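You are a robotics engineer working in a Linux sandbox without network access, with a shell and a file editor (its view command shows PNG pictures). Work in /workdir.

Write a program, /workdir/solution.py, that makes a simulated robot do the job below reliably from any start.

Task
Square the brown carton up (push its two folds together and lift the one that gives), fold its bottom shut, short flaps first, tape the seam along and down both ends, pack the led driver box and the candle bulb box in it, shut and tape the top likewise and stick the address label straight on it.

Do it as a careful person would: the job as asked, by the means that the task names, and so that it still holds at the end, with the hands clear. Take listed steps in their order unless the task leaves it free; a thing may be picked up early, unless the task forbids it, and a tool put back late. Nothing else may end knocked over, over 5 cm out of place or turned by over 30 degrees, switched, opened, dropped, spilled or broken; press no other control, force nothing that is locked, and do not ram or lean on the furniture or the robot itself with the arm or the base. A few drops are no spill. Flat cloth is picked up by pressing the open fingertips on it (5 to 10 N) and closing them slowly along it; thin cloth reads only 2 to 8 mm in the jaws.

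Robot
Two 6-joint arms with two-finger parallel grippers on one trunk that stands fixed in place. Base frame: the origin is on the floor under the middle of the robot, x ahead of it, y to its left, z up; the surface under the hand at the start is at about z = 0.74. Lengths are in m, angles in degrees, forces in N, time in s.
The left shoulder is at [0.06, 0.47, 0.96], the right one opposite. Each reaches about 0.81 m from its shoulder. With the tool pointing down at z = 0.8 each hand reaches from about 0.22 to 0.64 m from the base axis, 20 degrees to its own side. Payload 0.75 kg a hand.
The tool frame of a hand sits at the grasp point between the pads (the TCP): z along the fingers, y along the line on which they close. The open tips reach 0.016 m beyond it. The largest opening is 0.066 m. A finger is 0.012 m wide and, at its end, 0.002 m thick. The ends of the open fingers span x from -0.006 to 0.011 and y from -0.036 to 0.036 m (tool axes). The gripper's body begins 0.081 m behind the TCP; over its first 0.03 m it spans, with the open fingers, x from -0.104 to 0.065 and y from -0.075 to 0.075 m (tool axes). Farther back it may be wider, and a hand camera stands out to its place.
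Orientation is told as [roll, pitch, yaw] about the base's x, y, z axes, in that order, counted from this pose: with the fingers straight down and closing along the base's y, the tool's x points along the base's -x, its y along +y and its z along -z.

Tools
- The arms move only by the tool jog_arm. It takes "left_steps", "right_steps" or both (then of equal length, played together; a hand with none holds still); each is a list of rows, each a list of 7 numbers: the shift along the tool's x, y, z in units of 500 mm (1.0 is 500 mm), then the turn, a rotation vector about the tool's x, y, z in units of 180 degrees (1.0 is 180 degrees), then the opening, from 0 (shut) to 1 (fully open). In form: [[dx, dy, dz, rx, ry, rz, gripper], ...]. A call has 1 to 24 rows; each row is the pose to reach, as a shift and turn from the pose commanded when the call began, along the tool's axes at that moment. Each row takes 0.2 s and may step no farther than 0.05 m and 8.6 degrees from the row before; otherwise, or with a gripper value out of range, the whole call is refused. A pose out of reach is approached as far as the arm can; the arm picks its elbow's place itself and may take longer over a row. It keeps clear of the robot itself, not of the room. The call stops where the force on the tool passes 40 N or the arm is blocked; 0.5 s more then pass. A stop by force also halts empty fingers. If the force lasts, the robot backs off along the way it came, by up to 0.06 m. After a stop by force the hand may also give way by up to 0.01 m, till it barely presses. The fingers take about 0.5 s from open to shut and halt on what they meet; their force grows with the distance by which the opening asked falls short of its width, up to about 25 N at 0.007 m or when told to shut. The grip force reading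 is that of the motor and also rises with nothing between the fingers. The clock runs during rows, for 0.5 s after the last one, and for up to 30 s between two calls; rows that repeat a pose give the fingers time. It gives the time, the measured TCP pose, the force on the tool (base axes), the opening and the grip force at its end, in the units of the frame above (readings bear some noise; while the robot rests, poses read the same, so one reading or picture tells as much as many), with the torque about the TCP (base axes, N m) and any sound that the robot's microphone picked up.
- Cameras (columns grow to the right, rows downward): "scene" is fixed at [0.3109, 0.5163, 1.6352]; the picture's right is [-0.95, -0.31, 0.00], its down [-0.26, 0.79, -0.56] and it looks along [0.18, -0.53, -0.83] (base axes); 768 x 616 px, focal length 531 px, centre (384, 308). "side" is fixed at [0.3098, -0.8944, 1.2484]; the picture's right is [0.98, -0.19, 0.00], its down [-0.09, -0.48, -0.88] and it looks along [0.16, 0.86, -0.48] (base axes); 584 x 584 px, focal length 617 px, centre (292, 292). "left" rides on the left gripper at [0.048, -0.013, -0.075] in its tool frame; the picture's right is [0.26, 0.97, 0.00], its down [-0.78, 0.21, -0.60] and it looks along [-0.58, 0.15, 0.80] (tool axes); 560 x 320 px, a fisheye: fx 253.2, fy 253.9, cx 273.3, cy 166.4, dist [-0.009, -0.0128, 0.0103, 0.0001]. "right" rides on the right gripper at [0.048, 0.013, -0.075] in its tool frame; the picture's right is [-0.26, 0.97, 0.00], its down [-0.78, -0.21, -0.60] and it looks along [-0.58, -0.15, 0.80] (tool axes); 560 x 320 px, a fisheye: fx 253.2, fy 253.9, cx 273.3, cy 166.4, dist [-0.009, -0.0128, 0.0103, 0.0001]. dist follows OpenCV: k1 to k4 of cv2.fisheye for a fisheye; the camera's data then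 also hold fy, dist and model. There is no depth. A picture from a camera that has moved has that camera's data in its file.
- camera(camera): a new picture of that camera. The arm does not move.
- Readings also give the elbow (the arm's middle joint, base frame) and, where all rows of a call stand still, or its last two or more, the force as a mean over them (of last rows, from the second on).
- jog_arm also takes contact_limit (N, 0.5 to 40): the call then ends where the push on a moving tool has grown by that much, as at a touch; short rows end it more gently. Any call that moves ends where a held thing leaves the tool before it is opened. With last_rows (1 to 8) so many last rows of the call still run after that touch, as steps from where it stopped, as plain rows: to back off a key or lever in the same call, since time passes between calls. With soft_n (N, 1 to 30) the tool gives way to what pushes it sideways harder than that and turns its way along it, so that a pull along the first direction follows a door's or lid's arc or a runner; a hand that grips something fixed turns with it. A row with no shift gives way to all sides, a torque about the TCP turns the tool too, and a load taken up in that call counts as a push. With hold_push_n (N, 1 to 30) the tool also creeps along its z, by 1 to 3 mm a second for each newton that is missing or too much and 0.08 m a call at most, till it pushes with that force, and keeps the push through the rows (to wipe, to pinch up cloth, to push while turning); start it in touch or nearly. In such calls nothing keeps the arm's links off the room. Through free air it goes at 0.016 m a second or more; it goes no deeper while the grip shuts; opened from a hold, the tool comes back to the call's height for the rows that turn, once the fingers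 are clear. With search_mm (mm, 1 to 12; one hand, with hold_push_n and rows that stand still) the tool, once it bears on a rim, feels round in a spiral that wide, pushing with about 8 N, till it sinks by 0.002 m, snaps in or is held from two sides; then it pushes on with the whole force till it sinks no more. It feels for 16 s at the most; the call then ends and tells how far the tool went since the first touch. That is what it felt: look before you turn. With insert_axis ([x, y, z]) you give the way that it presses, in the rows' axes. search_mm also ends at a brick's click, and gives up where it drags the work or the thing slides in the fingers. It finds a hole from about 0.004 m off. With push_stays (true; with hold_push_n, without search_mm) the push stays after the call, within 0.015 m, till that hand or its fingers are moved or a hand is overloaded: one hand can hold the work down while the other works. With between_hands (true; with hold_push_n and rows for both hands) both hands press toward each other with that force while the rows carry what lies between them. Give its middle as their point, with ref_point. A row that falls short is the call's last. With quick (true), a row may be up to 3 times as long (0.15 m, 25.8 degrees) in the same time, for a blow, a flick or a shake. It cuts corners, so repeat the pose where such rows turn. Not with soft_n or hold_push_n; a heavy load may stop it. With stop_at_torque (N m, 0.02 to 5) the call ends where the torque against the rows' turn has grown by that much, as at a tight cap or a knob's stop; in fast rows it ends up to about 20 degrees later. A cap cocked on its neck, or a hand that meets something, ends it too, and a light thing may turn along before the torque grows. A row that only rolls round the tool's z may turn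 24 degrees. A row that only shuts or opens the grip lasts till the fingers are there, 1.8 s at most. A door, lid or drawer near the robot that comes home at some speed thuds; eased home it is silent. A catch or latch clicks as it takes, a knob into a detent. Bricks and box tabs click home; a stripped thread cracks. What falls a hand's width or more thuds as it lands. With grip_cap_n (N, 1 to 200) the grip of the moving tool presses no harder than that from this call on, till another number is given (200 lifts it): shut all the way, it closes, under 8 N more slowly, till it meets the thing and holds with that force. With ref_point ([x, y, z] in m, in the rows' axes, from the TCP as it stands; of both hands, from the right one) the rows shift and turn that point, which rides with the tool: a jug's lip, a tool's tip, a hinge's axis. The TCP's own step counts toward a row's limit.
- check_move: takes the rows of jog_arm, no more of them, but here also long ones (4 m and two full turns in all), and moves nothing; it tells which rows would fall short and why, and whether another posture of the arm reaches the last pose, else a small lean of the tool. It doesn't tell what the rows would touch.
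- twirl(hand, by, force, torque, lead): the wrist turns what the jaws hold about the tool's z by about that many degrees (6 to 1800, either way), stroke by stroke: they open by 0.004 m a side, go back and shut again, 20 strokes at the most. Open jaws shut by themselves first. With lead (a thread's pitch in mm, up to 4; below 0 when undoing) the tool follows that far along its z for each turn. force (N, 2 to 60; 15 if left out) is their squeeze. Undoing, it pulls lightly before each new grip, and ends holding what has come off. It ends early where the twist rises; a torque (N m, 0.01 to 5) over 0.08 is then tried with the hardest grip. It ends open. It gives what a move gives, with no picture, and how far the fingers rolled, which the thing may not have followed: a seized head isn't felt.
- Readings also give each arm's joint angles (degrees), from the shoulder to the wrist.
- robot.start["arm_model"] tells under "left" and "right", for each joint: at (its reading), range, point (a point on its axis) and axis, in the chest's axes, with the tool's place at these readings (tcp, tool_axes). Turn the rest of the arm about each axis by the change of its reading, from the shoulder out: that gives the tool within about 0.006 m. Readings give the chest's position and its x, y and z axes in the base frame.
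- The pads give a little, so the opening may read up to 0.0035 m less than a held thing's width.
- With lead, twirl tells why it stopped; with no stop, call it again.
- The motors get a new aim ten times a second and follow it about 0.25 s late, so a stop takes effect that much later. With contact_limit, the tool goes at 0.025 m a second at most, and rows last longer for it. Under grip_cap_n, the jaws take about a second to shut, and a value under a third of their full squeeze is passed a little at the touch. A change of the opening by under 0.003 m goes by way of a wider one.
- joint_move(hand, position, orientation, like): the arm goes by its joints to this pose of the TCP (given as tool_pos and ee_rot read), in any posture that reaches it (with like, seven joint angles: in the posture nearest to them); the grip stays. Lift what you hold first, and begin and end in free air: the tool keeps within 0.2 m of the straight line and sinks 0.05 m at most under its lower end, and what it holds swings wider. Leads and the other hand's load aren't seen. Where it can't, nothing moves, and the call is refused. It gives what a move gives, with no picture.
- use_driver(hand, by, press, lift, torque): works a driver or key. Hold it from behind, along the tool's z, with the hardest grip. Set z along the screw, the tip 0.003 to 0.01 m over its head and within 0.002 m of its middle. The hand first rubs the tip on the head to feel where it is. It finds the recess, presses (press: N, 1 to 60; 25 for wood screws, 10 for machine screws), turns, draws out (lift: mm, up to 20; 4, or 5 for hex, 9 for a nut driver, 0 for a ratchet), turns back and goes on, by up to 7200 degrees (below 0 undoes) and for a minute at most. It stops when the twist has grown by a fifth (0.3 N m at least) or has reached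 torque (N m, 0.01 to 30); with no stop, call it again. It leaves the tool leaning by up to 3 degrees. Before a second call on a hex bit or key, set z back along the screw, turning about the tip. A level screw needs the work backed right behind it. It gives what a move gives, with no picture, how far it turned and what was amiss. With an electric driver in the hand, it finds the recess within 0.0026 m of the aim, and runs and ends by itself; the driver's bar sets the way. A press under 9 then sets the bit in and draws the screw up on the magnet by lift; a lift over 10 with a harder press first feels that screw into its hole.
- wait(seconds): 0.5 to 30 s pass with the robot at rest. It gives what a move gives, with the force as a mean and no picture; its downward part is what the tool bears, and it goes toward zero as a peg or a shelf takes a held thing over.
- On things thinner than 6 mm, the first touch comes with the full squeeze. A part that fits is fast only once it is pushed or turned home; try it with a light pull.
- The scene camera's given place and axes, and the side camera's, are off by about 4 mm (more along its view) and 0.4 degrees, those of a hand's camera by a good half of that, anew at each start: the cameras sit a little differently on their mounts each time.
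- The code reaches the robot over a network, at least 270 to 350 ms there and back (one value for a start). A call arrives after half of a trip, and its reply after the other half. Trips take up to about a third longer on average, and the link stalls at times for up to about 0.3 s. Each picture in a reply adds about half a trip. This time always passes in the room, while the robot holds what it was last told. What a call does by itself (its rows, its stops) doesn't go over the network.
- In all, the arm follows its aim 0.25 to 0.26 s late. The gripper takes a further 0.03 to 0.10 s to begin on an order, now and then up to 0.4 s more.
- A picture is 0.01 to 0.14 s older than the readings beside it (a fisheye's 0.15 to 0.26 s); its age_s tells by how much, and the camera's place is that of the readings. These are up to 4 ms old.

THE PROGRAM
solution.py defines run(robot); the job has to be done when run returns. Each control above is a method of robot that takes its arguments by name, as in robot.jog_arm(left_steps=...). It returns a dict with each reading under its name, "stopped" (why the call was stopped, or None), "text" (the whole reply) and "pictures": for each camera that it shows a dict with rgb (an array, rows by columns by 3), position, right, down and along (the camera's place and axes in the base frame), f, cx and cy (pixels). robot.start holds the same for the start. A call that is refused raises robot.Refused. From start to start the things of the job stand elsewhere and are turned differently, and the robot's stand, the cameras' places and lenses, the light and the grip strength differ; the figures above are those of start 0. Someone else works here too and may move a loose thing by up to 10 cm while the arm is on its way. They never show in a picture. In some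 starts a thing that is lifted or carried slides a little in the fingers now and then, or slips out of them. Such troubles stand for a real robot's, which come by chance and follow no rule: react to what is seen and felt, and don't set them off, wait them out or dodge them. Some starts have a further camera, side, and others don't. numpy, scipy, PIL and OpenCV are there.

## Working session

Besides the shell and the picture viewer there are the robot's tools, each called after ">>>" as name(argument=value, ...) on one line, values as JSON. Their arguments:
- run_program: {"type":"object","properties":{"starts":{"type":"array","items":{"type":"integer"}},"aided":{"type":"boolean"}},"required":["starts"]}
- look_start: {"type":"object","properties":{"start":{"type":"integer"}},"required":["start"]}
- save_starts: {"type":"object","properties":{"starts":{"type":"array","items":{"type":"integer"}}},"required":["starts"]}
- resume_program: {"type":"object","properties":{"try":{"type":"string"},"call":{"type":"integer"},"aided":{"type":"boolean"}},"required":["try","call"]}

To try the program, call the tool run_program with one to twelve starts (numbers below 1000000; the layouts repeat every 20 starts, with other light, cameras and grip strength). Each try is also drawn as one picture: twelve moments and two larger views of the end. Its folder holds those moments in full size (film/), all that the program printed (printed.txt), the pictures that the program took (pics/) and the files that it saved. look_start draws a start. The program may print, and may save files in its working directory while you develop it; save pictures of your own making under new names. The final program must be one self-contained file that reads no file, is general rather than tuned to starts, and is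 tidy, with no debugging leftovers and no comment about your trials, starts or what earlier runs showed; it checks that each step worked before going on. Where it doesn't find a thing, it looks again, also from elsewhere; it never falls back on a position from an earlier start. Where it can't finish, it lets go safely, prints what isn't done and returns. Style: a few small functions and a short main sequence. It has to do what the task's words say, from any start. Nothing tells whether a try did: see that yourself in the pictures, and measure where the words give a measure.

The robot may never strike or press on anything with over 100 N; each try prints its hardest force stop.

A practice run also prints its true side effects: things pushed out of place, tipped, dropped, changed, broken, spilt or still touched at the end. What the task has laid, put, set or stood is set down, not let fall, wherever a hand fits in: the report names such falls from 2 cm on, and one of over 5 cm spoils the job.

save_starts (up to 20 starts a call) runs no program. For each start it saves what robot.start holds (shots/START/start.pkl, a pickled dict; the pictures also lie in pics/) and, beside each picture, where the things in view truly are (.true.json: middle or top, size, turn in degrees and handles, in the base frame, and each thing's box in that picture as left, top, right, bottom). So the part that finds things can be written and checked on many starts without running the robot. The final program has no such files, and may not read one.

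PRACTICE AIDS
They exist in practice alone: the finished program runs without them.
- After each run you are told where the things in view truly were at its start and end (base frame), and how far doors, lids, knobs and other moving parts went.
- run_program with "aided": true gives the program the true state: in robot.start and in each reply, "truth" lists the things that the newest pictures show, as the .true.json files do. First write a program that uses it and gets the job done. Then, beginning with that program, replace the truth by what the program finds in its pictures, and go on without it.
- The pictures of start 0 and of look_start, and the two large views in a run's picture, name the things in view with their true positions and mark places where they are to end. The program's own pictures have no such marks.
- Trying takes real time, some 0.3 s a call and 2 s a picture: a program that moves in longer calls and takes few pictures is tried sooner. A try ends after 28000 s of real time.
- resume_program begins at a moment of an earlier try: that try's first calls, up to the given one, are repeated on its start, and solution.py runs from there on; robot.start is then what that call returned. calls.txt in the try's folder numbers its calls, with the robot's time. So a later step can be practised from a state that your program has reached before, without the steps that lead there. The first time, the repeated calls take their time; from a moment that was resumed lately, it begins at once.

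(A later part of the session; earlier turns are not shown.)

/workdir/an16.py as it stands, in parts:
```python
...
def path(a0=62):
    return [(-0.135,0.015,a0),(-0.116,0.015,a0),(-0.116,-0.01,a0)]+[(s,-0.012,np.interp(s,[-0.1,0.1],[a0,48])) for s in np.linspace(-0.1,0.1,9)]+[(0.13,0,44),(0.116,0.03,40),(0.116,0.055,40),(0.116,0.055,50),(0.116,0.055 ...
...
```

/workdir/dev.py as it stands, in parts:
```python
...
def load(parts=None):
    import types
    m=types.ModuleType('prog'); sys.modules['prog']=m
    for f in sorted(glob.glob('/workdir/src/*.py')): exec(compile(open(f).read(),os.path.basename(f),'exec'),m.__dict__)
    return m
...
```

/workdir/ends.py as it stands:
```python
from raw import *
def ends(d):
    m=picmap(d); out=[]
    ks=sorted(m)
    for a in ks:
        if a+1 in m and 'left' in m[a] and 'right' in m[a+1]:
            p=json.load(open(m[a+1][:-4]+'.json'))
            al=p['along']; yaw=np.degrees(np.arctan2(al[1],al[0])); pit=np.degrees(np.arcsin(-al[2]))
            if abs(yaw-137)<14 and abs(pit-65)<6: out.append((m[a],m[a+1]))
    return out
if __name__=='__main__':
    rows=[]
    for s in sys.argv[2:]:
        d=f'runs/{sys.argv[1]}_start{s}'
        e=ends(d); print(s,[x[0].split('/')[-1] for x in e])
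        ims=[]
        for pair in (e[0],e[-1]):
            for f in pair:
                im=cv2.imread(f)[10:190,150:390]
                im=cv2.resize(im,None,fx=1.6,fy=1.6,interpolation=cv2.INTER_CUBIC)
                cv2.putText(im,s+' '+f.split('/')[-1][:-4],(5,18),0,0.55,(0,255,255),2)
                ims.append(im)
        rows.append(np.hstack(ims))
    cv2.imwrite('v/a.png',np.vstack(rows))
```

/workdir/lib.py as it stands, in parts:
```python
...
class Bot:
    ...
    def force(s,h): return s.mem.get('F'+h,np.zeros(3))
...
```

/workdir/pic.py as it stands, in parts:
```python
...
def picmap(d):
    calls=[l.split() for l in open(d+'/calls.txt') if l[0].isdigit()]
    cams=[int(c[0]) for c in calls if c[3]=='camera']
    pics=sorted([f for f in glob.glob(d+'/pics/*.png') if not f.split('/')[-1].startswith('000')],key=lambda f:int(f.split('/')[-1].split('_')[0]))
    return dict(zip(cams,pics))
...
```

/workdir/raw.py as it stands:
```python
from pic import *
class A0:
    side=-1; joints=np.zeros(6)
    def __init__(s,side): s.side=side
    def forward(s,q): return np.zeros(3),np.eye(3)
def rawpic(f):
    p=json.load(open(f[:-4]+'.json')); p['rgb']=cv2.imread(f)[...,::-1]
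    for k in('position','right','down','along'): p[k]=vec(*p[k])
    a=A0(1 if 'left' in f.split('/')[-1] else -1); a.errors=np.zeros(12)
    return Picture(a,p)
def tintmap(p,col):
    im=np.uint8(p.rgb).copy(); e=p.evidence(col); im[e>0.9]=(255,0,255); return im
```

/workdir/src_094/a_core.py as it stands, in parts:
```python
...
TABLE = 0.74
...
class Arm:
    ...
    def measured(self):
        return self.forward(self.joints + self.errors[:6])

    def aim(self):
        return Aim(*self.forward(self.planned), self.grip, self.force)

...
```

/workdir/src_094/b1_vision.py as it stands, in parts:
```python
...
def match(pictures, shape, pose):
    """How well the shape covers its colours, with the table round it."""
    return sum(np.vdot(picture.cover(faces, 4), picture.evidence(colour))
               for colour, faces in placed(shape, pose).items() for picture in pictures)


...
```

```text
truly, at the start (base frame, m): led driver box middle [0.353, -0.243, 0.76], turned 100.0 degrees; brown carton inside top [0.486, 0.002, 0.813], turned 173.0 degrees; candle bulb box middle [0.475, -0.274, 0.76], turned -54.0 degrees; address label middle [0.6, -0.233, 0.815], turned -93.0 degrees; brown carton back bottom flap middle [0.352, 0.06, 0.751], turned to 0.0 degrees (shut 90.0, open 0.0); brown carton back wall middle [0.342, -0.026, 0.751], turned to 178.0 degrees (shut 90.0, open 0.0); brown carton right bottom flap middle [0.321, 0.059, 0.744], turned to -0.0 degrees (shut 90.0, open 0.0); brown carton back top flap middle [0.332, -0.112, 0.751], turned to 0.0 degrees (shut 90.0, open 0.0); brown carton right top flap middle [0.302, -0.104, 0.744], turned to -0.0 degrees (shut 90.0, open 0.0); brown carton front bottom flap middle [0.49, 0.044, 0.742], turned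 to 0.0 degrees (shut 90.0, open 0.0); brown carton left bottom flap middle [0.52, 0.036, 0.748], turned to 0.0 degrees (shut 90.0, open 0.0); brown carton left wall middle [0.51, -0.045, 0.748], turned to 2.0 degrees (shut 90.0, open 0.0); brown carton front top flap middle [0.471, -0.128, 0.742], turned to 0.0 degrees (shut 90.0, open 0.0); brown carton left top flap middle [0.501, -0.127, 0.748], turned to 0.0 degrees (shut 90.0, open 0.0); label feeder middle [0.626, -0.234, 0.777], turned -93.0 degrees; blue tape gun middle [0.615, -0.45, 0.769], turned -1.0 degrees
truly, at the end (base frame, m): brown carton middle [0.379, 0.057, 0.792], turned -159.0 degrees; led driver box middle [0.392, 0.094, 0.767], turned -160.0 degrees; brown carton inside top [0.354, 0.125, 0.748], turned -159.0 degrees; candle bulb box middle [0.368, 0.161, 0.767], turned 21.0 degrees; address label middle [0.347, 0.118, 0.845], turned -70.0 degrees; brown carton back top flap middle [0.335, 0.156, 0.843], turned to 90.2 degrees (shut 90.0, open 0.0); brown carton back wall middle [0.322, 0.189, 0.792], turned to 92.8 degrees (shut 90.0, open 0.0); brown carton left top flap middle [0.413, 0.145, 0.839], turned to 89.9 degrees (shut 90.0, open 0.0); red banana plug middle [0.519, -0.561, 0.746], turned 0.0 degrees; brown carton right top flap middle [0.288, 0.102, 0.836], turned to 94.6 degrees (shut 90.0, open 0.0); red banana plug middle [0.561, -0.561, 0.746], turned 0.0 degrees; brown carton left wall middle [0.446, 0.16, 0.792], turned to 87.2 degrees (shut 90.0, open 0.0); brown carton front top flap middle [0.366, 0.091, 0.843], turned to 90.3 degrees (shut 90.0, open 0.0); brown carton back bottom flap middle [0.335, 0.156, 0.742], turned to 90.0 degrees (shut 90.0, open 0.0);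 blue tape gun middle [0.613, -0.466, 0.769], turned -8.0 degrees
truly, parts that move: brown carton back bottom flap turns from 90 (shut) to 0 (open) degrees: 0 at the start, 0 to 90.7 on the way, 90 at the end; brown carton back wall turns from 90 (shut) to 0 (open) degrees: 178 at the start, 45 to 178 on the way, 92.8 at the end; brown carton right bottom flap turns from 90 (shut) to 0 (open) degrees: -0 at the start, -0 to 172 on the way, 89.7 at the end; brown carton back top flap turns from 90 (shut) to 0 (open) degrees: 0 at the start, -72.9 to 90.5 on the way, 90.2 at the end; brown carton right top flap turns from 90 (shut) to 0 (open) degrees: -0 at the start, -0 to 172 on the way, 94.6 at the end; brown carton front bottom flap turns from 90 (shut) to 0 (open) degrees: 0 at the start, -5.3 to 90.9 on the way, 90 at the end; brown carton left bottom flap turns from 90 (shut) to 0 (open) degrees: 0 at the start, 0 to 172 on the way, 89.8 at the end; brown carton left wall turns from 90 (shut) to 0 (open) degrees: 2 at the start, 2 to 135 on the way, 87.2 at the end
pack the led driver box: the led driver box has moved
pack the led driver box: the led driver box is not in the carton

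start 304: the program ran to its end; ended at 1634 s after 603 calls; force stops 0; side effects: none; picture: runs/112_start304/film.png
truly, at the start (base frame, m): brown carton middle [0.454, 0.242, 0.742], turned -23.0 degrees; led driver box middle [0.339, -0.249, 0.76], turned 137.0 degrees; brown carton inside top [0.437, 0.201, 0.813], turned -23.0 degrees; candle bulb box middle [0.468, -0.105, 0.76], turned -86.0 degrees; address label middle [0.588, -0.107, 0.815], turned -117.0 degrees; brown carton left bottom flap middle [0.394, 0.178, 0.748], turned to 0.0 degrees (shut 90.0, open 0.0); brown carton front bottom flap middle [0.42, 0.162, 0.742], turned to 0.0 degrees (shut 90.0, open 0.0); brown carton left wall middle [0.427, 0.254, 0.748], turned to 2.0 degrees (shut 90.0, open 0.0); label feeder middle [0.611, -0.119, 0.777], turned -117.0 degrees; brown carton back bottom flap middle [0.549, 0.107, 0.751], turned to 0.0 degrees (shut 90.0, open 0.0); brown carton left top flap middle [0.459, 0.329, 0.748], turned to 0.0 degrees (shut 90.0, open 0.0); brown carton right bottom flap middle [0.578, 0.099, 0.744], turned to -0.0 degrees (shut 90.0, open 0.0); brown carton front top flap middle [0.488, 0.321, 0.742], turned to 0.0 degrees (shut 90.0, open 0.0); brown carton back wall middle [0.583, 0.187, 0.751], turned to 178.0 degrees (shut 90.0, open 0.0); blue tape gun middle [0.613, -0.334, 0.769], turned 5.0 degrees; brown carton back top flap middle [0.617, 0.266, 0.751], turned to 0.0 degrees (shut 90.0, open 0.0)
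truly, at the end (base frame, m): brown carton middle [0.382, 0.057, 0.792], turned -159.0 degrees; led driver box middle [0.393, 0.098, 0.767], turned -156.0 degrees; brown carton inside top [0.356, 0.123, 0.748], turned -159.0 degrees; candle bulb box middle [0.363, 0.161, 0.767], turned 21.0 degrees; address label middle [0.352, 0.116, 0.845], turned -71.0 degrees; brown carton back top flap middle [0.336, 0.155, 0.843], turned to 90.3 degrees (shut 90.0, open 0.0); brown carton back wall middle [0.323, 0.188, 0.792], turned to 92.8 degrees (shut 90.0, open 0.0); red banana plug middle [0.519, -0.461, 0.746], turned 0.0 degrees; brown carton left top flap middle [0.415, 0.145, 0.839], turned to 89.9 degrees (shut 90.0, open 0.0); red banana plug middle [0.561, -0.461, 0.746], turned 0.0 degrees; red patch lead middle [0.54, -0.573, 0.742]; brown carton right top flap middle [0.29, 0.099, 0.836], turned to 94.3 degrees (shut 90.0, open 0.0); brown carton left wall middle [0.447, 0.16, 0.792], turned to 87.2 degrees (shut 90.0, open 0.0); brown carton front top flap middle [0.369, 0.09, 0.843], turned to 90.2 degrees (shut 90.0, open 0.0); brown carton back bottom flap middle [0.336, 0.155, 0.742], turned to 90.0 degrees (shut 90.0, open 0.0); blue tape gun middle [0.608, -0.342, 0.769], turned 6.0 degrees
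truly, parts that move: brown carton left bottom flap turns from 90 (shut) to 0 (open) degrees: 0 at the start, 0 to 172 on the way, 89.8 at the end; brown carton front bottom flap turns from 90 (shut) to 0 (open) degrees: 0 at the start, -7.6 to 91 on the way, 90 at the end; brown carton left wall turns from 90 (shut) to 0 (open) degrees: 2 at the start, 2 to 135 on the way, 87.2 at the end; brown carton back bottom flap turns from 90 (shut) to 0 (open) degrees: 0 at the start, 0 to 90.7 on the way, 90 at the end; brown carton left top flap turns from 90 (shut) to 0 (open) degrees: 0 at the start, 0 to 97.7 on the way, 89.9 at the end; brown carton right bottom flap turns from 90 (shut) to 0 (open) degrees: -0 at the start, -0 to 172 on the way, 89.7 at the end; brown carton front top flap turns from 90 (shut) to 0 (open) degrees: 0 at the start, -71.3 to 90.4 on the way, 90.2 at the end; brown carton back wall turns from 90 (shut) to 0 (open) degrees: 178 at the start, 45 to 178 on the way, 92.8 at the end
pack the candle bulb box: the candle bulb box has moved
pack the candle bulb box: the candle bulb box is not in the carton

start 305: the program ran to its end; ended at 1566 s after 587 calls; force stops 0; side effects: none; picture: runs/112_start305/film.png
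truly, at the start (base frame, m): brown carton middle [0.459, 0.046, 0.742], turned 133.0 degrees; led driver box middle [0.444, -0.235, 0.76], turned -58.0 degrees; brown carton inside top [0.492, 0.076, 0.813], turned 133.0 degrees; candle bulb box middle [0.585, -0.189, 0.76], turned -118.0 degrees; address label middle [0.567, -0.346, 0.815], turned -96.0 degrees; brown carton back top flap middle [0.3, 0.089, 0.751], turned to 0.0 degrees (shut 90.0, open 0.0); brown carton left top flap middle [0.419, -0.032, 0.748], turned to 0.0 degrees (shut 90.0, open 0.0); brown carton right top flap middle [0.283, 0.114, 0.744], turned to -0.0 degrees (shut 90.0, open 0.0); brown carton front top flap middle [0.396, -0.013, 0.742], turned to 0.0 degrees (shut 90.0, open 0.0); brown carton back wall middle [0.364, 0.148, 0.751], turned to 178.0 degrees (shut 90.0, open 0.0); brown carton right wall middle [0.343, 0.17, 0.744], turned to 2.0 degrees (shut 90.0, open 0.0); label feeder middle [0.593, -0.348, 0.777], turned -96.0 degrees; brown carton left wall middle [0.479, 0.024, 0.748], turned to 2.0 degrees (shut 90.0, open 0.0); brown carton back bottom flap middle [0.427, 0.207, 0.751], turned to 0.0 degrees (shut 90.0, open 0.0); brown carton right bottom flap middle [0.403, 0.226, 0.744], turned to -0.0 degrees (shut 90.0, open 0.0); brown carton front bottom flap middle [0.522, 0.105, 0.742], turned to 0.0 degrees (shut 90.0, open 0.0)
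truly, at the end (base frame, m): brown carton middle [0.384, 0.059, 0.792], turned -158.0 degrees; led driver box middle [0.394, 0.098, 0.767], turned 23.0 degrees; brown carton inside top [0.357, 0.125, 0.748], turned -158.0 degrees; candle bulb box middle [0.367, 0.163, 0.767], turned 22.0 degrees; address label middle [0.35, 0.121, 0.845], turned -68.0 degrees; brown carton back top flap middle [0.337, 0.156, 0.843], turned to 90.2 degrees (shut 90.0, open 0.0); brown carton back wall middle [0.324, 0.189, 0.792], turned to 92.8 degrees (shut 90.0, open 0.0); brown carton left top flap middle [0.416, 0.147, 0.839], turned to 89.9 degrees (shut 90.0, open 0.0); red banana plug middle [0.469, -0.661, 0.746], turned 0.0 degrees; brown carton right top flap middle [0.292, 0.1, 0.837], turned to 94.2 degrees (shut 90.0, open 0.0); label feeder middle [0.593, -0.348, 0.777], turned -96.0 degrees; brown carton left wall middle [0.448, 0.162, 0.792], turned to 87.2 degrees (shut 90.0, open 0.0); brown carton front top flap middle [0.37, 0.092, 0.843], turned to 90.2 degrees (shut 90.0, open 0.0); red banana plug middle [0.511, -0.661, 0.746], turned 0.0 degrees; brown carton back bottom flap middle [0.337, 0.156, 0.742], turned to 90.0 degrees (shut 90.0, open 0.0); brown carton left bottom flap middle [0.416, 0.147, 0.745], turned to 89.8 degrees (shut 90.0, open 0.0)
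truly, parts that move: brown carton back top flap turns from 90 (shut) to 0 (open) degrees: 0 at the start, -67.7 to 90.5 on the way, 90.2 at the end; brown carton left top flap turns from 90 (shut) to 0 (open) degrees: 0 at the start, 0 to 98 on the way, 89.9 at the end; brown carton right top flap turns from 90 (shut) to 0 (open) degrees: -0 at the start, -0 to 172 on the way, 94.2 at the end; brown carton front top flap turns from 90 (shut) to 0 (open) degrees: 0 at the start, -69.5 to 90.4 on the way, 90.2 at the end; brown carton back wall turns from 90 (shut) to 0 (open) degrees: 178 at the start, 45 to 178 on the way, 92.8 at the end; brown carton right wall turns from 90 (shut) to 0 (open) degrees: 2 at the start, 2 to 135 on the way, 87.2 at the end; brown carton left wall turns from 90 (shut) to 0 (open) degrees: 2 at the start, 2 to 135 on the way, 87.2 at the end; brown carton back bottom flap turns from 90 (shut) to 0 (open) degrees: 0 at the start, 0 to 90.7 on the way, 90 at the end

start 306: the program ran to its end; ended at 1570 s after 577 calls; force stops 0; side effects: none; picture: runs/112_start306/film.png
truly, at the start (base frame, m): brown carton middle [0.417, 0.242, 0.742], turned 19.0 degrees; led driver box middle [0.565, -0.047, 0.76], turned -178.0 degrees; brown carton inside top [0.431, 0.2, 0.813], turned 19.0 degrees; candle bulb box middle [0.393, -0.165, 0.76], turned -57.0 degrees; address label middle [0.565, -0.196, 0.815], turned -97.0 degrees; brown carton left wall middle [0.388, 0.232, 0.748], turned to 2.0 degrees (shut 90.0, open 0.0); brown carton left bottom flap middle [0.415, 0.154, 0.748], turned to 0.0 degrees (shut 90.0, open 0.0); brown carton front bottom flap middle [0.444, 0.16, 0.742], turned to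 0.0 degrees (shut 90.0, open 0.0); brown carton left top flap middle [0.362, 0.311, 0.748], turned to 0.0 degrees (shut 90.0, open 0.0); brown carton back wall middle [0.549, 0.287, 0.751], turned to 178.0 degrees (shut 90.0, open 0.0); brown carton front top flap middle [0.389, 0.324, 0.742], turned to 0.0 degrees (shut 90.0, open 0.0); brown carton back bottom flap middle [0.577, 0.205, 0.751], turned to 0.0 degrees (shut 90.0, open 0.0); brown carton back top flap middle [0.522, 0.368, 0.751], turned to 0.0 degrees (shut 90.0, open 0.0); brown carton right bottom flap middle [0.604, 0.218, 0.744], turned to -0.0 degrees (shut 90.0, open 0.0); brown carton right top flap middle [0.552, 0.374, 0.744], turned to -0.0 degrees (shut 90.0, open 0.0); yellow banana plug middle [0.519, -0.761, 0.746], turned 0.0 degrees
truly, at the end (base frame, m): brown carton middle [0.38, 0.057, 0.792], turned -159.0 degrees; led driver box middle [0.392, 0.099, 0.767], turned -158.0 degrees; brown carton inside top [0.355, 0.124, 0.748], turned -159.0 degrees; candle bulb box middle [0.366, 0.167, 0.767], turned 21.0 degrees; address label middle [0.349, 0.12, 0.845], turned -69.0 degrees; brown carton back top flap middle [0.336, 0.156, 0.843], turned to 90.2 degrees (shut 90.0, open 0.0); brown carton back wall middle [0.324, 0.189, 0.792], turned to 92.8 degrees (shut 90.0, open 0.0); red banana plug middle [0.519, -0.511, 0.746], turned 0.0 degrees; brown carton left top flap middle [0.415, 0.145, 0.839], turned to 89.9 degrees (shut 90.0, open 0.0); red banana plug middle [0.561, -0.511, 0.746], turned 0.0 degrees; brown carton right top flap middle [0.289, 0.101, 0.835], turned to 96.8 degrees (shut 90.0, open 0.0); brown carton left wall middle [0.447, 0.159, 0.792], turned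 to 87.2 degrees (shut 90.0, open 0.0); brown carton front top flap middle [0.368, 0.09, 0.843], turned to 90.2 degrees (shut 90.0, open 0.0); red patch lead middle [0.54, -0.623, 0.742]; brown carton back bottom flap middle [0.336, 0.156, 0.742], turned to 90.0 degrees (shut 90.0, open 0.0)
truly, parts that move: brown carton left wall turns from 90 (shut) to 0 (open) degrees: 2 at the start, 2 to 135 on the way, 87.2 at the end; brown carton left bottom flap turns from 90 (shut) to 0 (open) degrees: 0 at the start, 0 to 172 on the way, 89.8 at the end; brown carton front bottom flap turns from 90 (shut) to 0 (open) degrees: 0 at the start, -6.3 to 91.1 on the way, 90 at the end; brown carton left top flap turns from 90 (shut) to 0 (open) degrees: 0 at the start, 0 to 98.3 on the way, 89.9 at the end; brown carton back wall turns from 90 (shut) to 0 (open) degrees: 178 at the start, 45 to 178 on the way, 92.8 at the end; brown carton front top flap turns from 90 (shut) to 0 (open) degrees: 0 at the start, -65.7 to 90.4 on the way, 90.2 at the end; brown carton back bottom flap turns from 90 (shut) to 0 (open) degrees: 0 at the start, 0 to 90.9 on the way, 90 at the end; brown carton back top flap turns from 90 (shut) to 0 (open) degrees: 0 at the start, -71.6 to 90.5 on the way, 90.2 at the end

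start 307: the program ran to its end; ended at 1541 s after 584 calls; force stops 0; side effects: none; picture: runs/112_start307/film.png
truly, at the start (base frame, m): brown carton middle [0.469, 0.086, 0.742], turned 64.0 degrees; led driver box middle [0.358, -0.269, 0.76], turned -91.0 degrees; brown carton inside top [0.509, 0.067, 0.813], turned 64.0 degrees; candle bulb box middle [0.304, -0.112, 0.76], turned 104.0 degrees; address label middle [0.614, -0.154, 0.815], turned -95.0 degrees; brown carton left top flap middle [0.382, 0.096, 0.748], turned to 0.0 degrees (shut 90.0, open 0.0); brown carton front top flap middle [0.392, 0.124, 0.742], turned to 0.0 degrees (shut 90.0, open 0.0); brown carton left wall middle [0.456, 0.059, 0.748], turned to 2.0 degrees (shut 90.0, open 0.0); brown carton back top flap middle [0.454, 0.25, 0.751], turned to 0.0 degrees (shut 90.0, open 0.0); brown carton left bottom flap middle [0.53, 0.023, 0.748], turned to 0.0 degrees (shut 90.0, open 0.0); brown carton back wall middle [0.531, 0.212, 0.751], turned to 178.0 degrees (shut 90.0, open 0.0); brown carton right top flap middle [0.471, 0.275, 0.744], turned to -0.0 degrees (shut 90.0, open 0.0); brown carton front bottom flap middle [0.547, 0.048, 0.742], turned to 0.0 degrees (shut 90.0, open 0.0); brown carton right wall middle [0.545, 0.239, 0.744], turned to 2.0 degrees (shut 90.0, open 0.0); brown carton back bottom flap middle [0.609, 0.174, 0.751], turned to 0.0 degrees (shut 90.0, open 0.0); brown carton right bottom flap middle [0.618, 0.202, 0.744], turned to -0.0 degrees (shut 90.0, open 0.0)
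truly, at the end (base frame, m): brown carton middle [0.376, 0.052, 0.792], turned -160.0 degrees; led driver box middle [0.391, 0.095, 0.767], turned 24.0 degrees; brown carton inside top [0.351, 0.119, 0.748], turned -160.0 degrees; candle bulb box middle [0.367, 0.163, 0.767], turned -159.0 degrees; address label middle [0.353, 0.115, 0.845], turned -70.0 degrees; brown carton back top flap middle [0.341, 0.154, 0.843], turned to 90.2 degrees (shut 90.0, open 0.0); brown carton back wall middle [0.328, 0.188, 0.792], turned to 89.2 degrees (shut 90.0, open 0.0); brown carton left top flap middle [0.414, 0.143, 0.839], turned to 89.9 degrees (shut 90.0, open 0.0); red banana plug middle [0.519, -0.561, 0.746], turned 0.0 degrees; brown carton right top flap middle [0.29, 0.096, 0.839], turned to 89.9 degrees (shut 90.0, open 0.0); brown carton left wall middle [0.448, 0.155, 0.792], turned to 90.8 degrees (shut 90.0, open 0.0); red banana plug middle [0.561, -0.561, 0.746], turned 0.0 degrees; brown carton front top flap middle [0.364, 0.086, 0.843], turned to 90.2 degrees (shut 90.0, open 0.0); brown carton back bottom flap middle [0.341, 0.154, 0.742], turned to 90.0 degrees (shut 90.0, open 0.0); brown carton left bottom flap middle [0.414, 0.143, 0.746], turned to 89.8 degrees (shut 90.0, open 0.0)
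truly, parts that move: brown carton left top flap turns from 90 (shut) to 0 (open) degrees: 0 at the start, 0 to 99.5 on the way, 89.9 at the end; brown carton front top flap turns from 90 (shut) to 0 (open) degrees: 0 at the start, -70.5 to 90.4 on the way, 90.2 at the end; brown carton left wall turns from 90 (shut) to 0 (open) degrees: 2 at the start, 2 to 135 on the way, 90.8 at the end; brown carton back top flap turns from 90 (shut) to 0 (open) degrees: 0 at the start, -71.9 to 90.3 on the way, 90.2 at the end; brown carton left bottom flap turns from 90 (shut) to 0 (open) degrees: 0 at the start, 0 to 172 on the way, 89.8 at the end; brown carton back wall turns from 90 (shut) to 0 (open) degrees: 178 at the start, 45 to 178 on the way, 89.2 at the end; brown carton right top flap turns from 90 (shut) to 0 (open) degrees: -0 at the start, -0 to 149.8 on the way, 89.9 at the end; brown carton front bottom flap turns from 90 (shut) to 0 (open) degrees: 0 at the start, -6 to 91 on the way, 90 at the end

start 308: the program ran to its end; ended at 1417 s after 544 calls; force stops 0; side effects: none; picture: runs/112_start308/film.png
truly, at the start (base frame, m): led driver box middle [0.332, -0.424, 0.76], turned 95.0 degrees; brown carton inside top [0.428, 0.086, 0.813], turned -101.0 degrees; candle bulb box middle [0.425, -0.349, 0.76], turned 80.0 degrees; address label middle [0.576, -0.324, 0.815], turned -79.0 degrees; brown carton back bottom flap middle [0.36, -0.043, 0.751], turned to 0.0 degrees (shut 90.0, open 0.0); brown carton right bottom flap middle [0.358, -0.073, 0.744], turned to -0.0 degrees (shut 90.0, open 0.0); brown carton front bottom flap middle [0.387, 0.094, 0.742], turned to 0.0 degrees (shut 90.0, open 0.0); brown carton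 left bottom flap middle [0.396, 0.123, 0.748], turned to 0.0 degrees (shut 90.0, open 0.0); brown carton back wall middle [0.445, -0.059, 0.751], turned to 178.0 degrees (shut 90.0, open 0.0); brown carton right wall middle [0.439, -0.089, 0.744], turned to 2.0 degrees (shut 90.0, open 0.0); brown carton left wall middle [0.477, 0.107, 0.748], turned to 2.0 degrees (shut 90.0, open 0.0); label feeder middle [0.601, -0.319, 0.777], turned -79.0 degrees; brown carton back top flap middle [0.53, -0.076, 0.751], turned to 0.0 degrees (shut 90.0, open 0.0); brown carton right top flap middle [0.52, -0.105, 0.744], turned to -0.0 degrees (shut 90.0, open 0.0); brown carton front top flap middle [0.556, 0.061, 0.742], turned to 0.0 degrees (shut 90.0, open 0.0); brown carton left top flap middle [0.558, 0.092, 0.748], turned to 0.0 degrees (shut 90.0, open 0.0)
truly, at the end (base frame, m): brown carton middle [0.372, 0.054, 0.792], turned -160.0 degrees; led driver box middle [0.386, 0.097, 0.767], turned -158.0 degrees; brown carton inside top [0.347, 0.121, 0.748], turned -160.0 degrees; candle bulb box middle [0.361, 0.165, 0.767], turned -158.0 degrees; address label middle [0.342, 0.117, 0.845], turned -70.0 degrees; brown carton back top flap middle [0.333, 0.155, 0.843], turned to 90.2 degrees (shut 90.0, open 0.0); brown carton back wall middle [0.32, 0.188, 0.792], turned to 90.6 degrees (shut 90.0, open 0.0); brown carton left top flap middle [0.408, 0.144, 0.839], turned to 89.9 degrees (shut 90.0, open 0.0); brown carton right top flap middle [0.284, 0.098, 0.839], turned to 89.9 degrees (shut 90.0, open 0.0); brown carton left wall middle [0.441, 0.157, 0.792], turned to 89.4 degrees (shut 90.0, open 0.0); brown carton front top flap middle [0.359, 0.087, 0.843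], turned to 90.2 degrees (shut 90.0, open 0.0); brown carton back bottom flap middle [0.333, 0.155, 0.742], turned to 90.0 degrees (shut 90.0, open 0.0); red banana plug middle [0.519, -0.661, 0.746], turned 0.0 degrees; label feeder middle [0.601, -0.319, 0.777], turned -79.0 degrees
truly, parts that move: brown carton back bottom flap turns from 90 (shut) to 0 (open) degrees: 0 at the start, 0 to 90.9 on the way, 90 at the end; brown carton right bottom flap turns from 90 (shut) to 0 (open) degrees: -0 at the start, -0 to 162.1 on the way, 89.7 at the end; brown carton front bottom flap turns from 90 (shut) to 0 (open) degrees: 0 at the start, -0.3 to 90.9 on the way, 90 at the end; brown carton left bottom flap turns from 90 (shut) to 0 (open) degrees: 0 at the start, 0 to 172 on the way, 89.8 at the end; brown carton back wall turns from 90 (shut) to 0 (open) degrees: 178 at the start, 45 to 178 on the way, 90.6 at the end; brown carton right wall turns from 90 (shut) to 0 (open) degrees: 2 at the start, 2 to 135 on the way, 89.4 at the end; brown carton left wall turns from 90 (shut) to 0 (open) degrees: 2 at the start, 2 to 135 on the way, 89.4 at the end; brown carton back top flap turns from 90 (shut) to 0 (open) degrees: 0 at the start, -69.7 to 90.3 on the way, 90.2 at the end
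make room at the candle bulb box: the candle bulb box has moved

start 309: the program ran to its end; ended at 1560 s after 585 calls; force stops 0; side effects: none; picture: runs/112_start309/film.png
truly, at the start (base frame, m): brown carton middle [0.467, 0.124, 0.742], turned 144.0 degrees; led driver box middle [0.503, -0.119, 0.76], turned 82.0 degrees; brown carton inside top [0.493, 0.16, 0.813], turned 144.0 degrees; candle bulb box middle [0.388, -0.267, 0.76], turned 112.0 degrees; address label middle [0.607, -0.171, 0.815], turned -110.0 degrees; brown carton back top flap middle [0.303, 0.136, 0.751], turned to 0.0 degrees (shut 90.0, open 0.0); brown carton right top flap middle [0.281, 0.157, 0.744], turned to -0.0 degrees (shut 90.0, open 0.0); brown carton back wall middle [0.353, 0.206, 0.751], turned to 178.0 degrees (shut 90.0, open 0.0); brown carton front top flap middle [0.416, 0.054, 0.742], turned to 0.0 degrees (shut 90.0, open 0.0); brown carton right wall middle [0.329, 0.224, 0.744], turned to 2.0 degrees (shut 90.0, open 0.0); brown carton left top flap middle [0.443, 0.04, 0.748], turned to 0.0 degrees (shut 90.0, open 0.0); brown carton left wall middle [0.491, 0.107, 0.748], turned to 2.0 degrees (shut 90.0, open 0.0); brown carton back bottom flap middle [0.404, 0.276, 0.751], turned to 0.0 degrees (shut 90.0, open 0.0); brown carton right bottom flap middle [0.377, 0.291, 0.744], turned to -0.0 degrees (shut 90.0, open 0.0); brown carton front bottom flap middle [0.517, 0.194, 0.742], turned to 0.0 degrees (shut 90.0, open 0.0); brown carton left bottom flap middle [0.539, 0.173, 0.748], turned to 0.0 degrees (shut 90.0, open 0.0)
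truly, at the end (base frame, m): brown carton middle [0.376, 0.055, 0.792], turned -160.0 degrees; led driver box middle [0.389, 0.095, 0.767], turned -159.0 degrees; brown carton inside top [0.351, 0.122, 0.748], turned -160.0 degrees; candle bulb box middle [0.363, 0.16, 0.767], turned -160.0 degrees; address label middle [0.346, 0.117, 0.845], turned -69.0 degrees; brown carton back top flap middle [0.333, 0.154, 0.843], turned to 90.3 degrees (shut 90.0, open 0.0); brown carton back wall middle [0.32, 0.187, 0.792], turned to 92.8 degrees (shut 90.0, open 0.0); brown carton left top flap middle [0.411, 0.143, 0.839], turned to 89.9 degrees (shut 90.0, open 0.0); red banana plug middle [0.519, -0.56, 0.746], turned 0.0 degrees; brown carton right top flap middle [0.285, 0.1, 0.836], turned to 95.6 degrees (shut 90.0, open 0.0); brown carton left wall middle [0.444, 0.156, 0.792], turned to 87.2 degrees (shut 90.0, open 0.0); brown carton front top flap middle [0.364, 0.088, 0.843], turned to 90.2 degrees (shut 90.0, open 0.0); red banana plug middle [0.561, -0.56, 0.746], turned 0.0 degrees; brown carton back bottom flap middle [0.333, 0.154, 0.742], turned to 90.0 degrees (shut 90.0, open 0.0)
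truly, parts that move: brown carton back top flap turns from 90 (shut) to 0 (open) degrees: 0 at the start, -72.3 to 90.5 on the way, 90.3 at the end; brown carton right top flap turns from 90 (shut) to 0 (open) degrees: -0 at the start, -0 to 172 on the way, 95.6 at the end; brown carton back wall turns from 90 (shut) to 0 (open) degrees: 178 at the start, 45 to 178 on the way, 92.8 at the end; brown carton front top flap turns from 90 (shut) to 0 (open) degrees: 0 at the start, -67.7 to 90.4 on the way, 90.2 at the end; brown carton right wall turns from 90 (shut) to 0 (open) degrees: 2 at the start, 2 to 135 on the way, 87.2 at the end; brown carton left top flap turns from 90 (shut) to 0 (open) degrees: 0 at the start, 0 to 99 on the way, 89.9 at the end; brown carton left wall turns from 90 (shut) to 0 (open) degrees: 2 at the start, 2 to 135 on the way, 87.2 at the end; brown carton back bottom flap turns from 90 (shut) to 0 (open) degrees: 0 at the start, 0 to 90.9 on the way, 90 at the end

start 310: the program ran to its end; ended at 1548 s after 590 calls; force stops 0; side effects: none; picture: runs/112_start310/film.png
truly, at the start (base frame, m): brown carton middle [0.378, 0.083, 0.742], turned 9.0 degrees; led driver box middle [0.314, -0.302, 0.76], turned 55.0 degrees; brown carton inside top [0.385, 0.039, 0.813], turned 9.0 degrees; candle bulb box middle [0.453, -0.313, 0.76], turned 69.0 degrees; address label middle [0.622, -0.304, 0.815], turned -84.0 degrees; brown carton left bottom flap middle [0.362, -0.003, 0.748], turned to 0.0 degrees (shut 90.0, open 0.0); brown carton left wall middle [0.348, 0.078, 0.748], turned to 2.0 degrees (shut 90.0, open 0.0); brown carton front bottom flap middle [0.392, -0.002, 0.742], turned to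 0.0 degrees (shut 90.0, open 0.0); brown carton left top flap middle [0.335, 0.16, 0.748], turned to 0.0 degrees (shut 90.0, open 0.0); brown carton front top flap middle [0.364, 0.168, 0.742], turned to 0.0 degrees (shut 90.0, open 0.0); brown carton back bottom flap middle [0.53, 0.021, 0.751], turned to 0.0 degrees (shut 90.0, open 0.0); brown carton back wall middle [0.516, 0.106, 0.751], turned to 178.0 degrees (shut 90.0, open 0.0); brown carton right bottom flap middle [0.559, 0.03, 0.744], turned to -0.0 degrees (shut 90.0, open 0.0); brown carton back top flap middle [0.502, 0.191, 0.751], turned to 0.0 degrees (shut 90.0, open 0.0); carton leaflet middle [0.757, 0.012, 0.873], turned -84.0 degrees; label feeder middle [0.648, -0.301, 0.777], turned -84.0 degrees
truly, at the end (base frame, m): brown carton middle [0.379, 0.057, 0.792], turned -161.0 degrees; led driver box middle [0.392, 0.098, 0.767], turned -160.0 degrees; brown carton inside top [0.355, 0.125, 0.748], turned -161.0 degrees; candle bulb box middle [0.368, 0.164, 0.767], turned -161.0 degrees; address label middle [0.348, 0.122, 0.845], turned -71.0 degrees; brown carton back top flap middle [0.337, 0.157, 0.843], turned to 90.2 degrees (shut 90.0, open 0.0); brown carton back wall middle [0.326, 0.19, 0.792], turned to 92.8 degrees (shut 90.0, open 0.0); brown carton left top flap middle [0.415, 0.144, 0.839], turned to 89.9 degrees (shut 90.0, open 0.0); brown carton right top flap middle [0.289, 0.103, 0.837], turned to 93.6 degrees (shut 90.0, open 0.0); red banana plug middle [0.519, -0.611, 0.746], turned 0.0 degrees; brown carton left wall middle [0.448, 0.157, 0.792], turned to 87.2 degrees (shut 90.0, open 0.0); brown carton front top flap middle [0.367, 0.091, 0.843], turned to 90.3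 degrees (shut 90.0, open 0.0); brown carton back bottom flap middle [0.337, 0.157, 0.742], turned to 90.0 degrees (shut 90.0, open 0.0); red banana plug middle [0.561, -0.611, 0.746], turned 0.0 degrees
truly, parts that move: brown carton left bottom flap turns from 90 (shut) to 0 (open) degrees: 0 at the start, 0 to 172 on the way, 89.8 at the end; brown carton left wall turns from 90 (shut) to 0 (open) degrees: 2 at the start, 2 to 135 on the way, 87.2 at the end; brown carton front bottom flap turns from 90 (shut) to 0 (open) degrees: 0 at the start, -5 to 90.9 on the way, 90 at the end; brown carton left top flap turns from 90 (shut) to 0 (open) degrees: 0 at the start, 0 to 98.8 on the way, 89.9 at the end; brown carton front top flap turns from 90 (shut) to 0 (open) degrees: 0 at the start, -72.9 to 90.4 on the way, 90.3 at the end; brown carton back bottom flap turns from 90 (shut) to 0 (open) degrees: 0 at the start, 0 to 90.7 on the way, 90 at the end; brown carton back wall turns from 90 (shut) to 0 (open) degrees: 178 at the start, 45 to 178 on the way, 92.8 at the end; brown carton right bottom flap turns from 90 (shut) to 0 (open) degrees: -0 at the start, -0 to 172 on the way, 89.7 at the end

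start 311: the program ran to its end; ended at 1587 s after 607 calls; force stops 1, the hardest at 40 N; side effects: none; picture: runs/112_start311/film.png
truly, at the start (base frame, m): brown carton middle [0.398, 0.082, 0.742], turned -70.0 degrees; led driver box middle [0.337, -0.233, 0.76], turned -67.0 degrees; brown carton inside top [0.357, 0.066, 0.813], turned -70.0 degrees; candle bulb box middle [0.471, -0.287, 0.76], turned 94.0 degrees; address label middle [0.602, -0.194, 0.815], turned -62.0 degrees; brown carton left bottom flap middle [0.311, 0.081, 0.748], turned to 0.0 degrees (shut 90.0, open 0.0); brown carton front bottom flap middle [0.317, 0.052, 0.742], turned to 0.0 degrees (shut 90.0, open 0.0); brown carton left wall middle [0.388, 0.11, 0.748], turned to 2.0 degrees (shut 90.0, open 0.0); brown carton right bottom flap middle [0.38, -0.106, 0.744], turned to -0.0 degrees (shut 90.0, open 0.0); brown carton back bottom flap middle [0.366, -0.079, 0.751], turned to 0.0 degrees (shut 90.0, open 0.0); brown carton back wall middle [0.447, -0.049, 0.751], turned to 178.0 degrees (shut 90.0, open 0.0); brown carton left top flap middle [0.465, 0.139, 0.748], turned to 0.0 degrees (shut 90.0, open 0.0); brown carton front top flap middle [0.479, 0.112, 0.742], turned to 0.0 degrees (shut 90.0, open 0.0); brown carton right wall middle [0.458, -0.078, 0.744], turned to 2.0 degrees (shut 90.0, open 0.0); brown carton back top flap middle [0.528, -0.019, 0.751], turned to 0.0 degrees (shut 90.0, open 0.0); brown carton right top flap middle [0.535, -0.049, 0.744], turned to -0.0 degrees (shut 90.0, open 0.0)
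truly, at the end (base frame, m): brown carton middle [0.378, 0.058, 0.792], turned -159.0 degrees; led driver box middle [0.39, 0.097, 0.767], turned 21.0 degrees; brown carton inside top [0.352, 0.125, 0.748], turned -159.0 degrees; candle bulb box middle [0.366, 0.162, 0.767], turned -159.0 degrees; address label middle [0.343, 0.122, 0.845], turned -69.0 degrees; brown carton back top flap middle [0.333, 0.156, 0.843], turned to 90.2 degrees (shut 90.0, open 0.0); brown carton back wall middle [0.32, 0.189, 0.792], turned to 92.8 degrees (shut 90.0, open 0.0); brown carton left top flap middle [0.412, 0.146, 0.839], turned to 89.9 degrees (shut 90.0, open 0.0); red banana plug middle [0.519, -0.56, 0.746], turned 0.0 degrees; brown carton right top flap middle [0.287, 0.101, 0.836], turned to 94.6 degrees (shut 90.0, open 0.0); red banana plug middle [0.561, -0.56, 0.746], turned 0.0 degrees; brown carton left wall middle [0.444, 0.161, 0.792], turned to 87.2 degrees (shut 90.0, open 0.0); brown carton front top flap middle [0.365, 0.091, 0.843], turned to 90.2 degrees (shut 90.0, open 0.0); brown carton back bottom flap middle [0.333, 0.156, 0.742], turned to 90.0 degrees (shut 90.0, open 0.0)
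truly, parts that move: brown carton left bottom flap turns from 90 (shut) to 0 (open) degrees: 0 at the start, 0 to 172 on the way, 89.8 at the end; brown carton front bottom flap turns from 90 (shut) to 0 (open) degrees: 0 at the start, -7.6 to 90.9 on the way, 90 at the end; brown carton left wall turns from 90 (shut) to 0 (open) degrees: 2 at the start, 2 to 135 on the way, 87.2 at the end; brown carton right bottom flap turns from 90 (shut) to 0 (open) degrees: -0 at the start, -0 to 172 on the way, 89.7 at the end; brown carton back bottom flap turns from 90 (shut) to 0 (open) degrees: 0 at the start, 0 to 90.7 on the way, 90 at the end; brown carton back wall turns from 90 (shut) to 0 (open) degrees: 178 at the start, 45 to 178 on the way, 92.8 at the end; brown carton left top flap turns from 90 (shut) to 0 (open) degrees: 0 at the start, 0 to 98.6 on the way, 89.9 at the end; brown carton front top flap turns from 90 (shut) to 0 (open) degrees: 0 at the start, -69.5 to 90.4 on the way, 90.2 at the end
square it up and stand it bottom up: stopped in row 4 (right hand): the force on the tool passed its limit at 40 N (the readings are from after the stop); the commanded pose is now the measured one
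square it up and stand it bottom up: the carton is not to be seen as it should be
```

```bash
cd /workdir && python3 - <<'E'
from ends import *
rows=[]
for run in sorted(glob.glob('runs/112_*')):
    e=ends(run); m=picmap(run); assert len(e)==2,(run,len(e))
    last=m[sorted(m)[-2]]
    ims=[cv2.imread(e[0][0])[10:190,195:345],cv2.imread(e[0][1])[10:190,160:340],cv2.imread(e[1][0])[10:190,195:345],cv2.imread(e[1][1])[10:190,160:340],cv2.imread(last)[10:190,175:365]]
    im=np.hstack(ims); cv2.putText(im,run[-3:],(3,16),0,0.6,(0,255,255),2); rows.append(im)
cv2.imwrite('v/e1.png',np.vstack([np.hstack(rows[i:i+2]) for i in range(0,12,2)]))
E
```

```text
(no output)
```

View /workdir/v/e1.png

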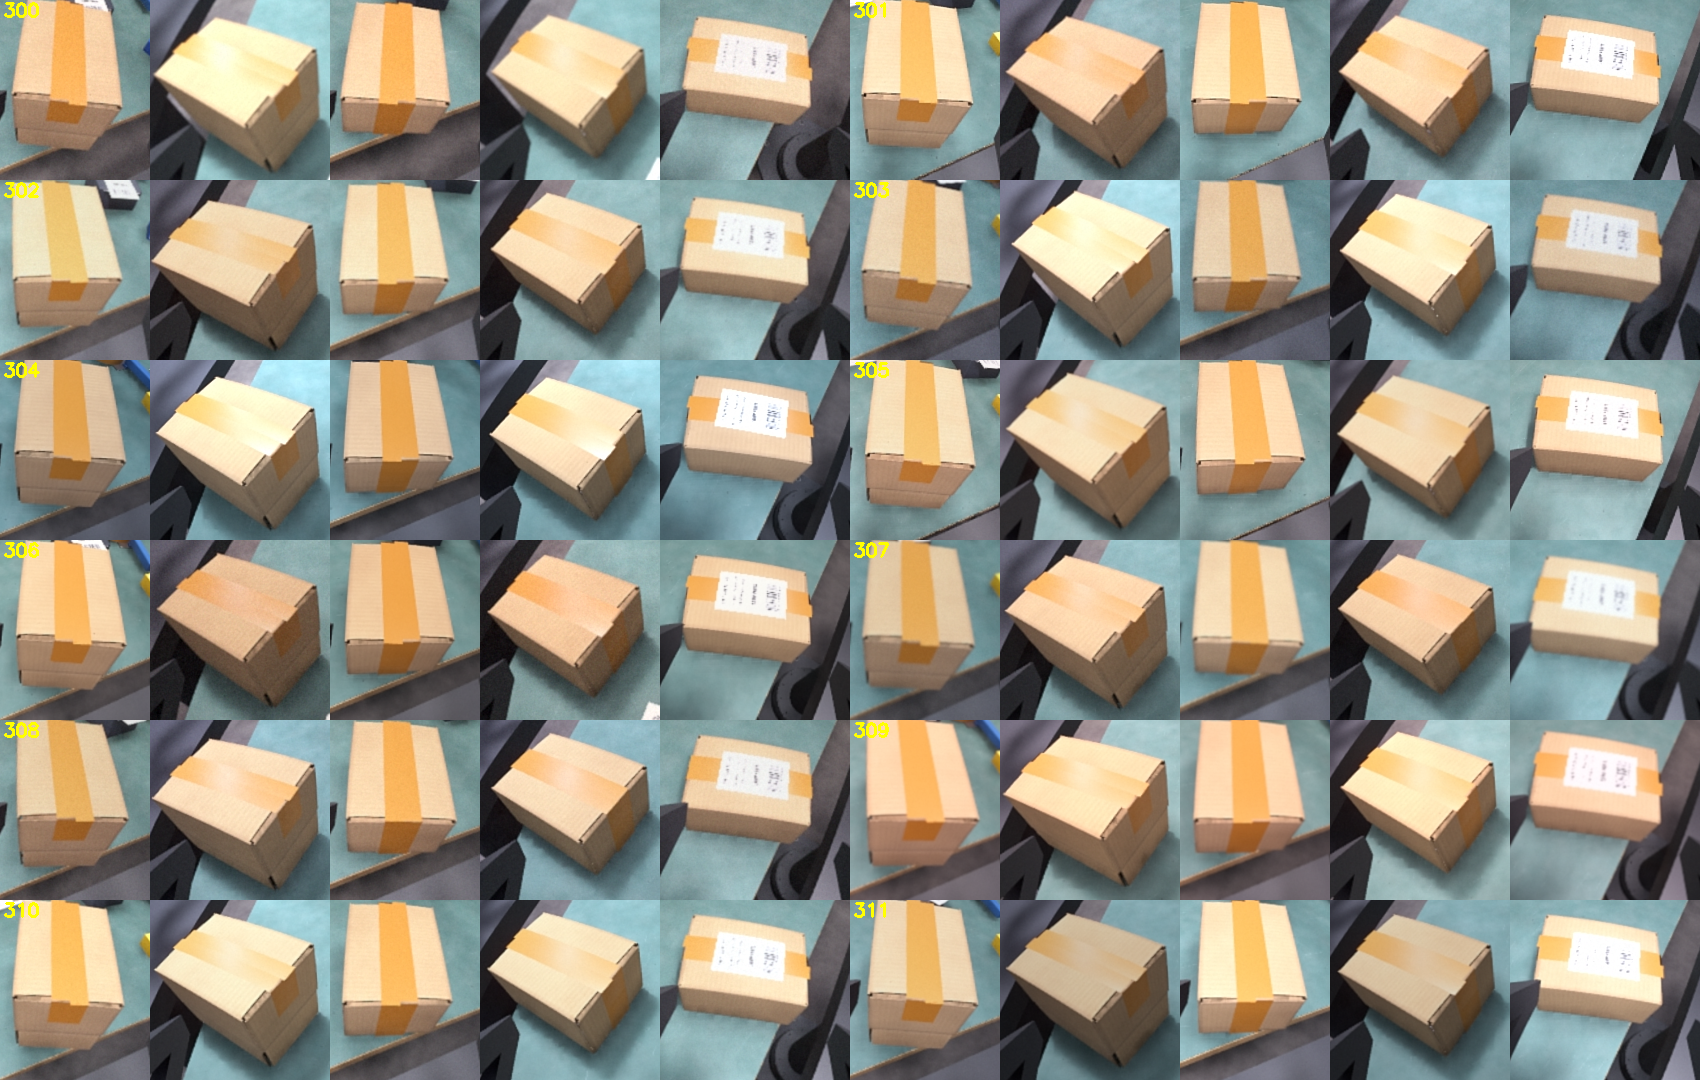

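```bash
cd /workdir && cat > sq.py <<'E'
from dev import *
import re
for d in sorted(sum([glob.glob(f'runs/{r}_*') for r in sys.argv[1:]],[])):
    st={int(m[2]):int(m[1]) for l in open(d+'/log.txt') if (m:=re.match(r'\[(\d+)\] == (\d+)',l))}
    out=[]
    for n in range(st[5],st[5]+22):
        f=f'{d}/state_{n}.pkl'
        if not os.path.exists(f): continue
        r=pickle.load(open(f,'rb')); a=r.right
        if a.force.any() and a.aim().tip[2]<0.77 and len(out)<3:
            e=a.measured()[0]-a.aim().tip; F=r.last['right_ft_force']
            out.append('z%5.1f e%3.0f,%3.0f F%3.0f,%3.0f'%(1000*(a.measured()[0][2]-TABLE),-1000*e[1],1000*e[2],-F[1],F[2]))
    print(d[5:].ljust(13),' | '.join(out))
E
python3 sq.py 096 109 111
```

```text
096_start102  z  5.4 e  0,  2 F  8, 11 | z  5.7 e -1,  2 F  6,  4 | z 20.3 e -0, -0 F  1, -6
096_start104  z  4.7 e  1,  2 F  9, 13 | z  5.2 e  1,  2 F  8,  5 | z 21.2 e -1,  2 F -1, -7
096_start109  z  6.1 e  1,  3 F  8, 10 | z  6.7 e -0,  3 F  9,  3 | z 21.5 e -1,  0 F -0, -7
096_start110  z  5.5 e -1,  3 F  9, 15 | z  5.6 e -1,  2 F  8,  3 | z 21.9 e -1,  1 F -0, -7
096_start111  z  4.8 e  1,  2 F  8, 14 | z  5.2 e -1,  2 F  7,  3 | z 22.0 e -2,  2 F  0, -6
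096_start209  z  3.7 e  1,  1 F  5,  6 | z  4.3 e -1,  3 F  8,  4 | z 20.0 e -1,  1 F  0, -8
096_start218  z  4.7 e  0,  2 F 10, 14 | z  4.9 e -2,  2 F  8,  4 | z 20.8 e -2,  1 F -0, -7
096_start226  z  4.4 e  1,  1 F  6,  9 | z  4.7 e -0,  2 F  9,  4 | z 20.8 e -1,  1 F  1, -6
096_start230  z  5.9 e  0,  3 F  9, 12 | z  6.7 e -0,  3 F  8,  4 | z 21.4 e  0,  1 F  2, -7
096_start235  z  4.8 e  0,  2 F  7, 12 | z  5.3 e -0,  3 F  8,  6 | z 21.2 e -1,  1 F -0, -7
096_start263  z  4.5 e  2,  1 F  8,  9 | z  5.4 e -2,  3 F  6,  4 | z 19.6 e -2,  0 F  1, -6
096_start288  z  4.6 e  1,  2 F  9, 12 | z  5.6 e -3,  3 F  7,  4 | z 21.8 e -1,  2 F -0, -6
109_start312  z  5.7 e  1,  3 F 12, 17 | z  6.4 e  0,  3 F  6,  4 | z 21.3 e  0,  1 F -1, -6
111_start110  z  5.7 e -1,  3 F 10, 15 | z  5.7 e -1,  2 F  8,  4 | z 21.9 e  0,  1 F  1, -6
111_start209  z  4.3 e  0,  1 F  3,  5 | z  4.0 e -0,  2 F  9,  4 | z 20.6 e -1,  1 F -0, -7
111_start218  z  4.6 e  0,  2 F  9, 14 | z  6.6 e -3,  4 F  7,  4 | z 21.1 e -3,  1 F -0, -7
111_start288  z  4.6 e -0,  2 F 10, 16 | z  5.3 e -1,  3 F  8,  2 | z 22.2 e -1,  3 F -1, -7
111_start312  z  6.7 e  1,  4 F  9, 13 | z  8.4 e -0,  4 F  8,  4 | z 22.8 e  0,  1 F  0, -8
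111_start34   z  5.7 e  1,  3 F  8, 13 | z  6.4 e -3,  3 F  6,  4 | z 21.9 e -2,  1 F -2, -7
```

```bash
cd /workdir && md5sum solution.py solution_094.py && wc -l solution.py && python -m py_compile solution.py && echo ok && grep -nE "open\(|np\.load|imread|imwrite|pickle|truth|\.save\(" solution.py; grep -niE "start [0-9]+|run [0-9]+|trial|debug|TODO" solution.py
```

```text
f446b3506dfc218bc13fcf14dd255343  solution.py
f446b3506dfc218bc13fcf14dd255343  solution_094.py
1722 solution.py
ok
```

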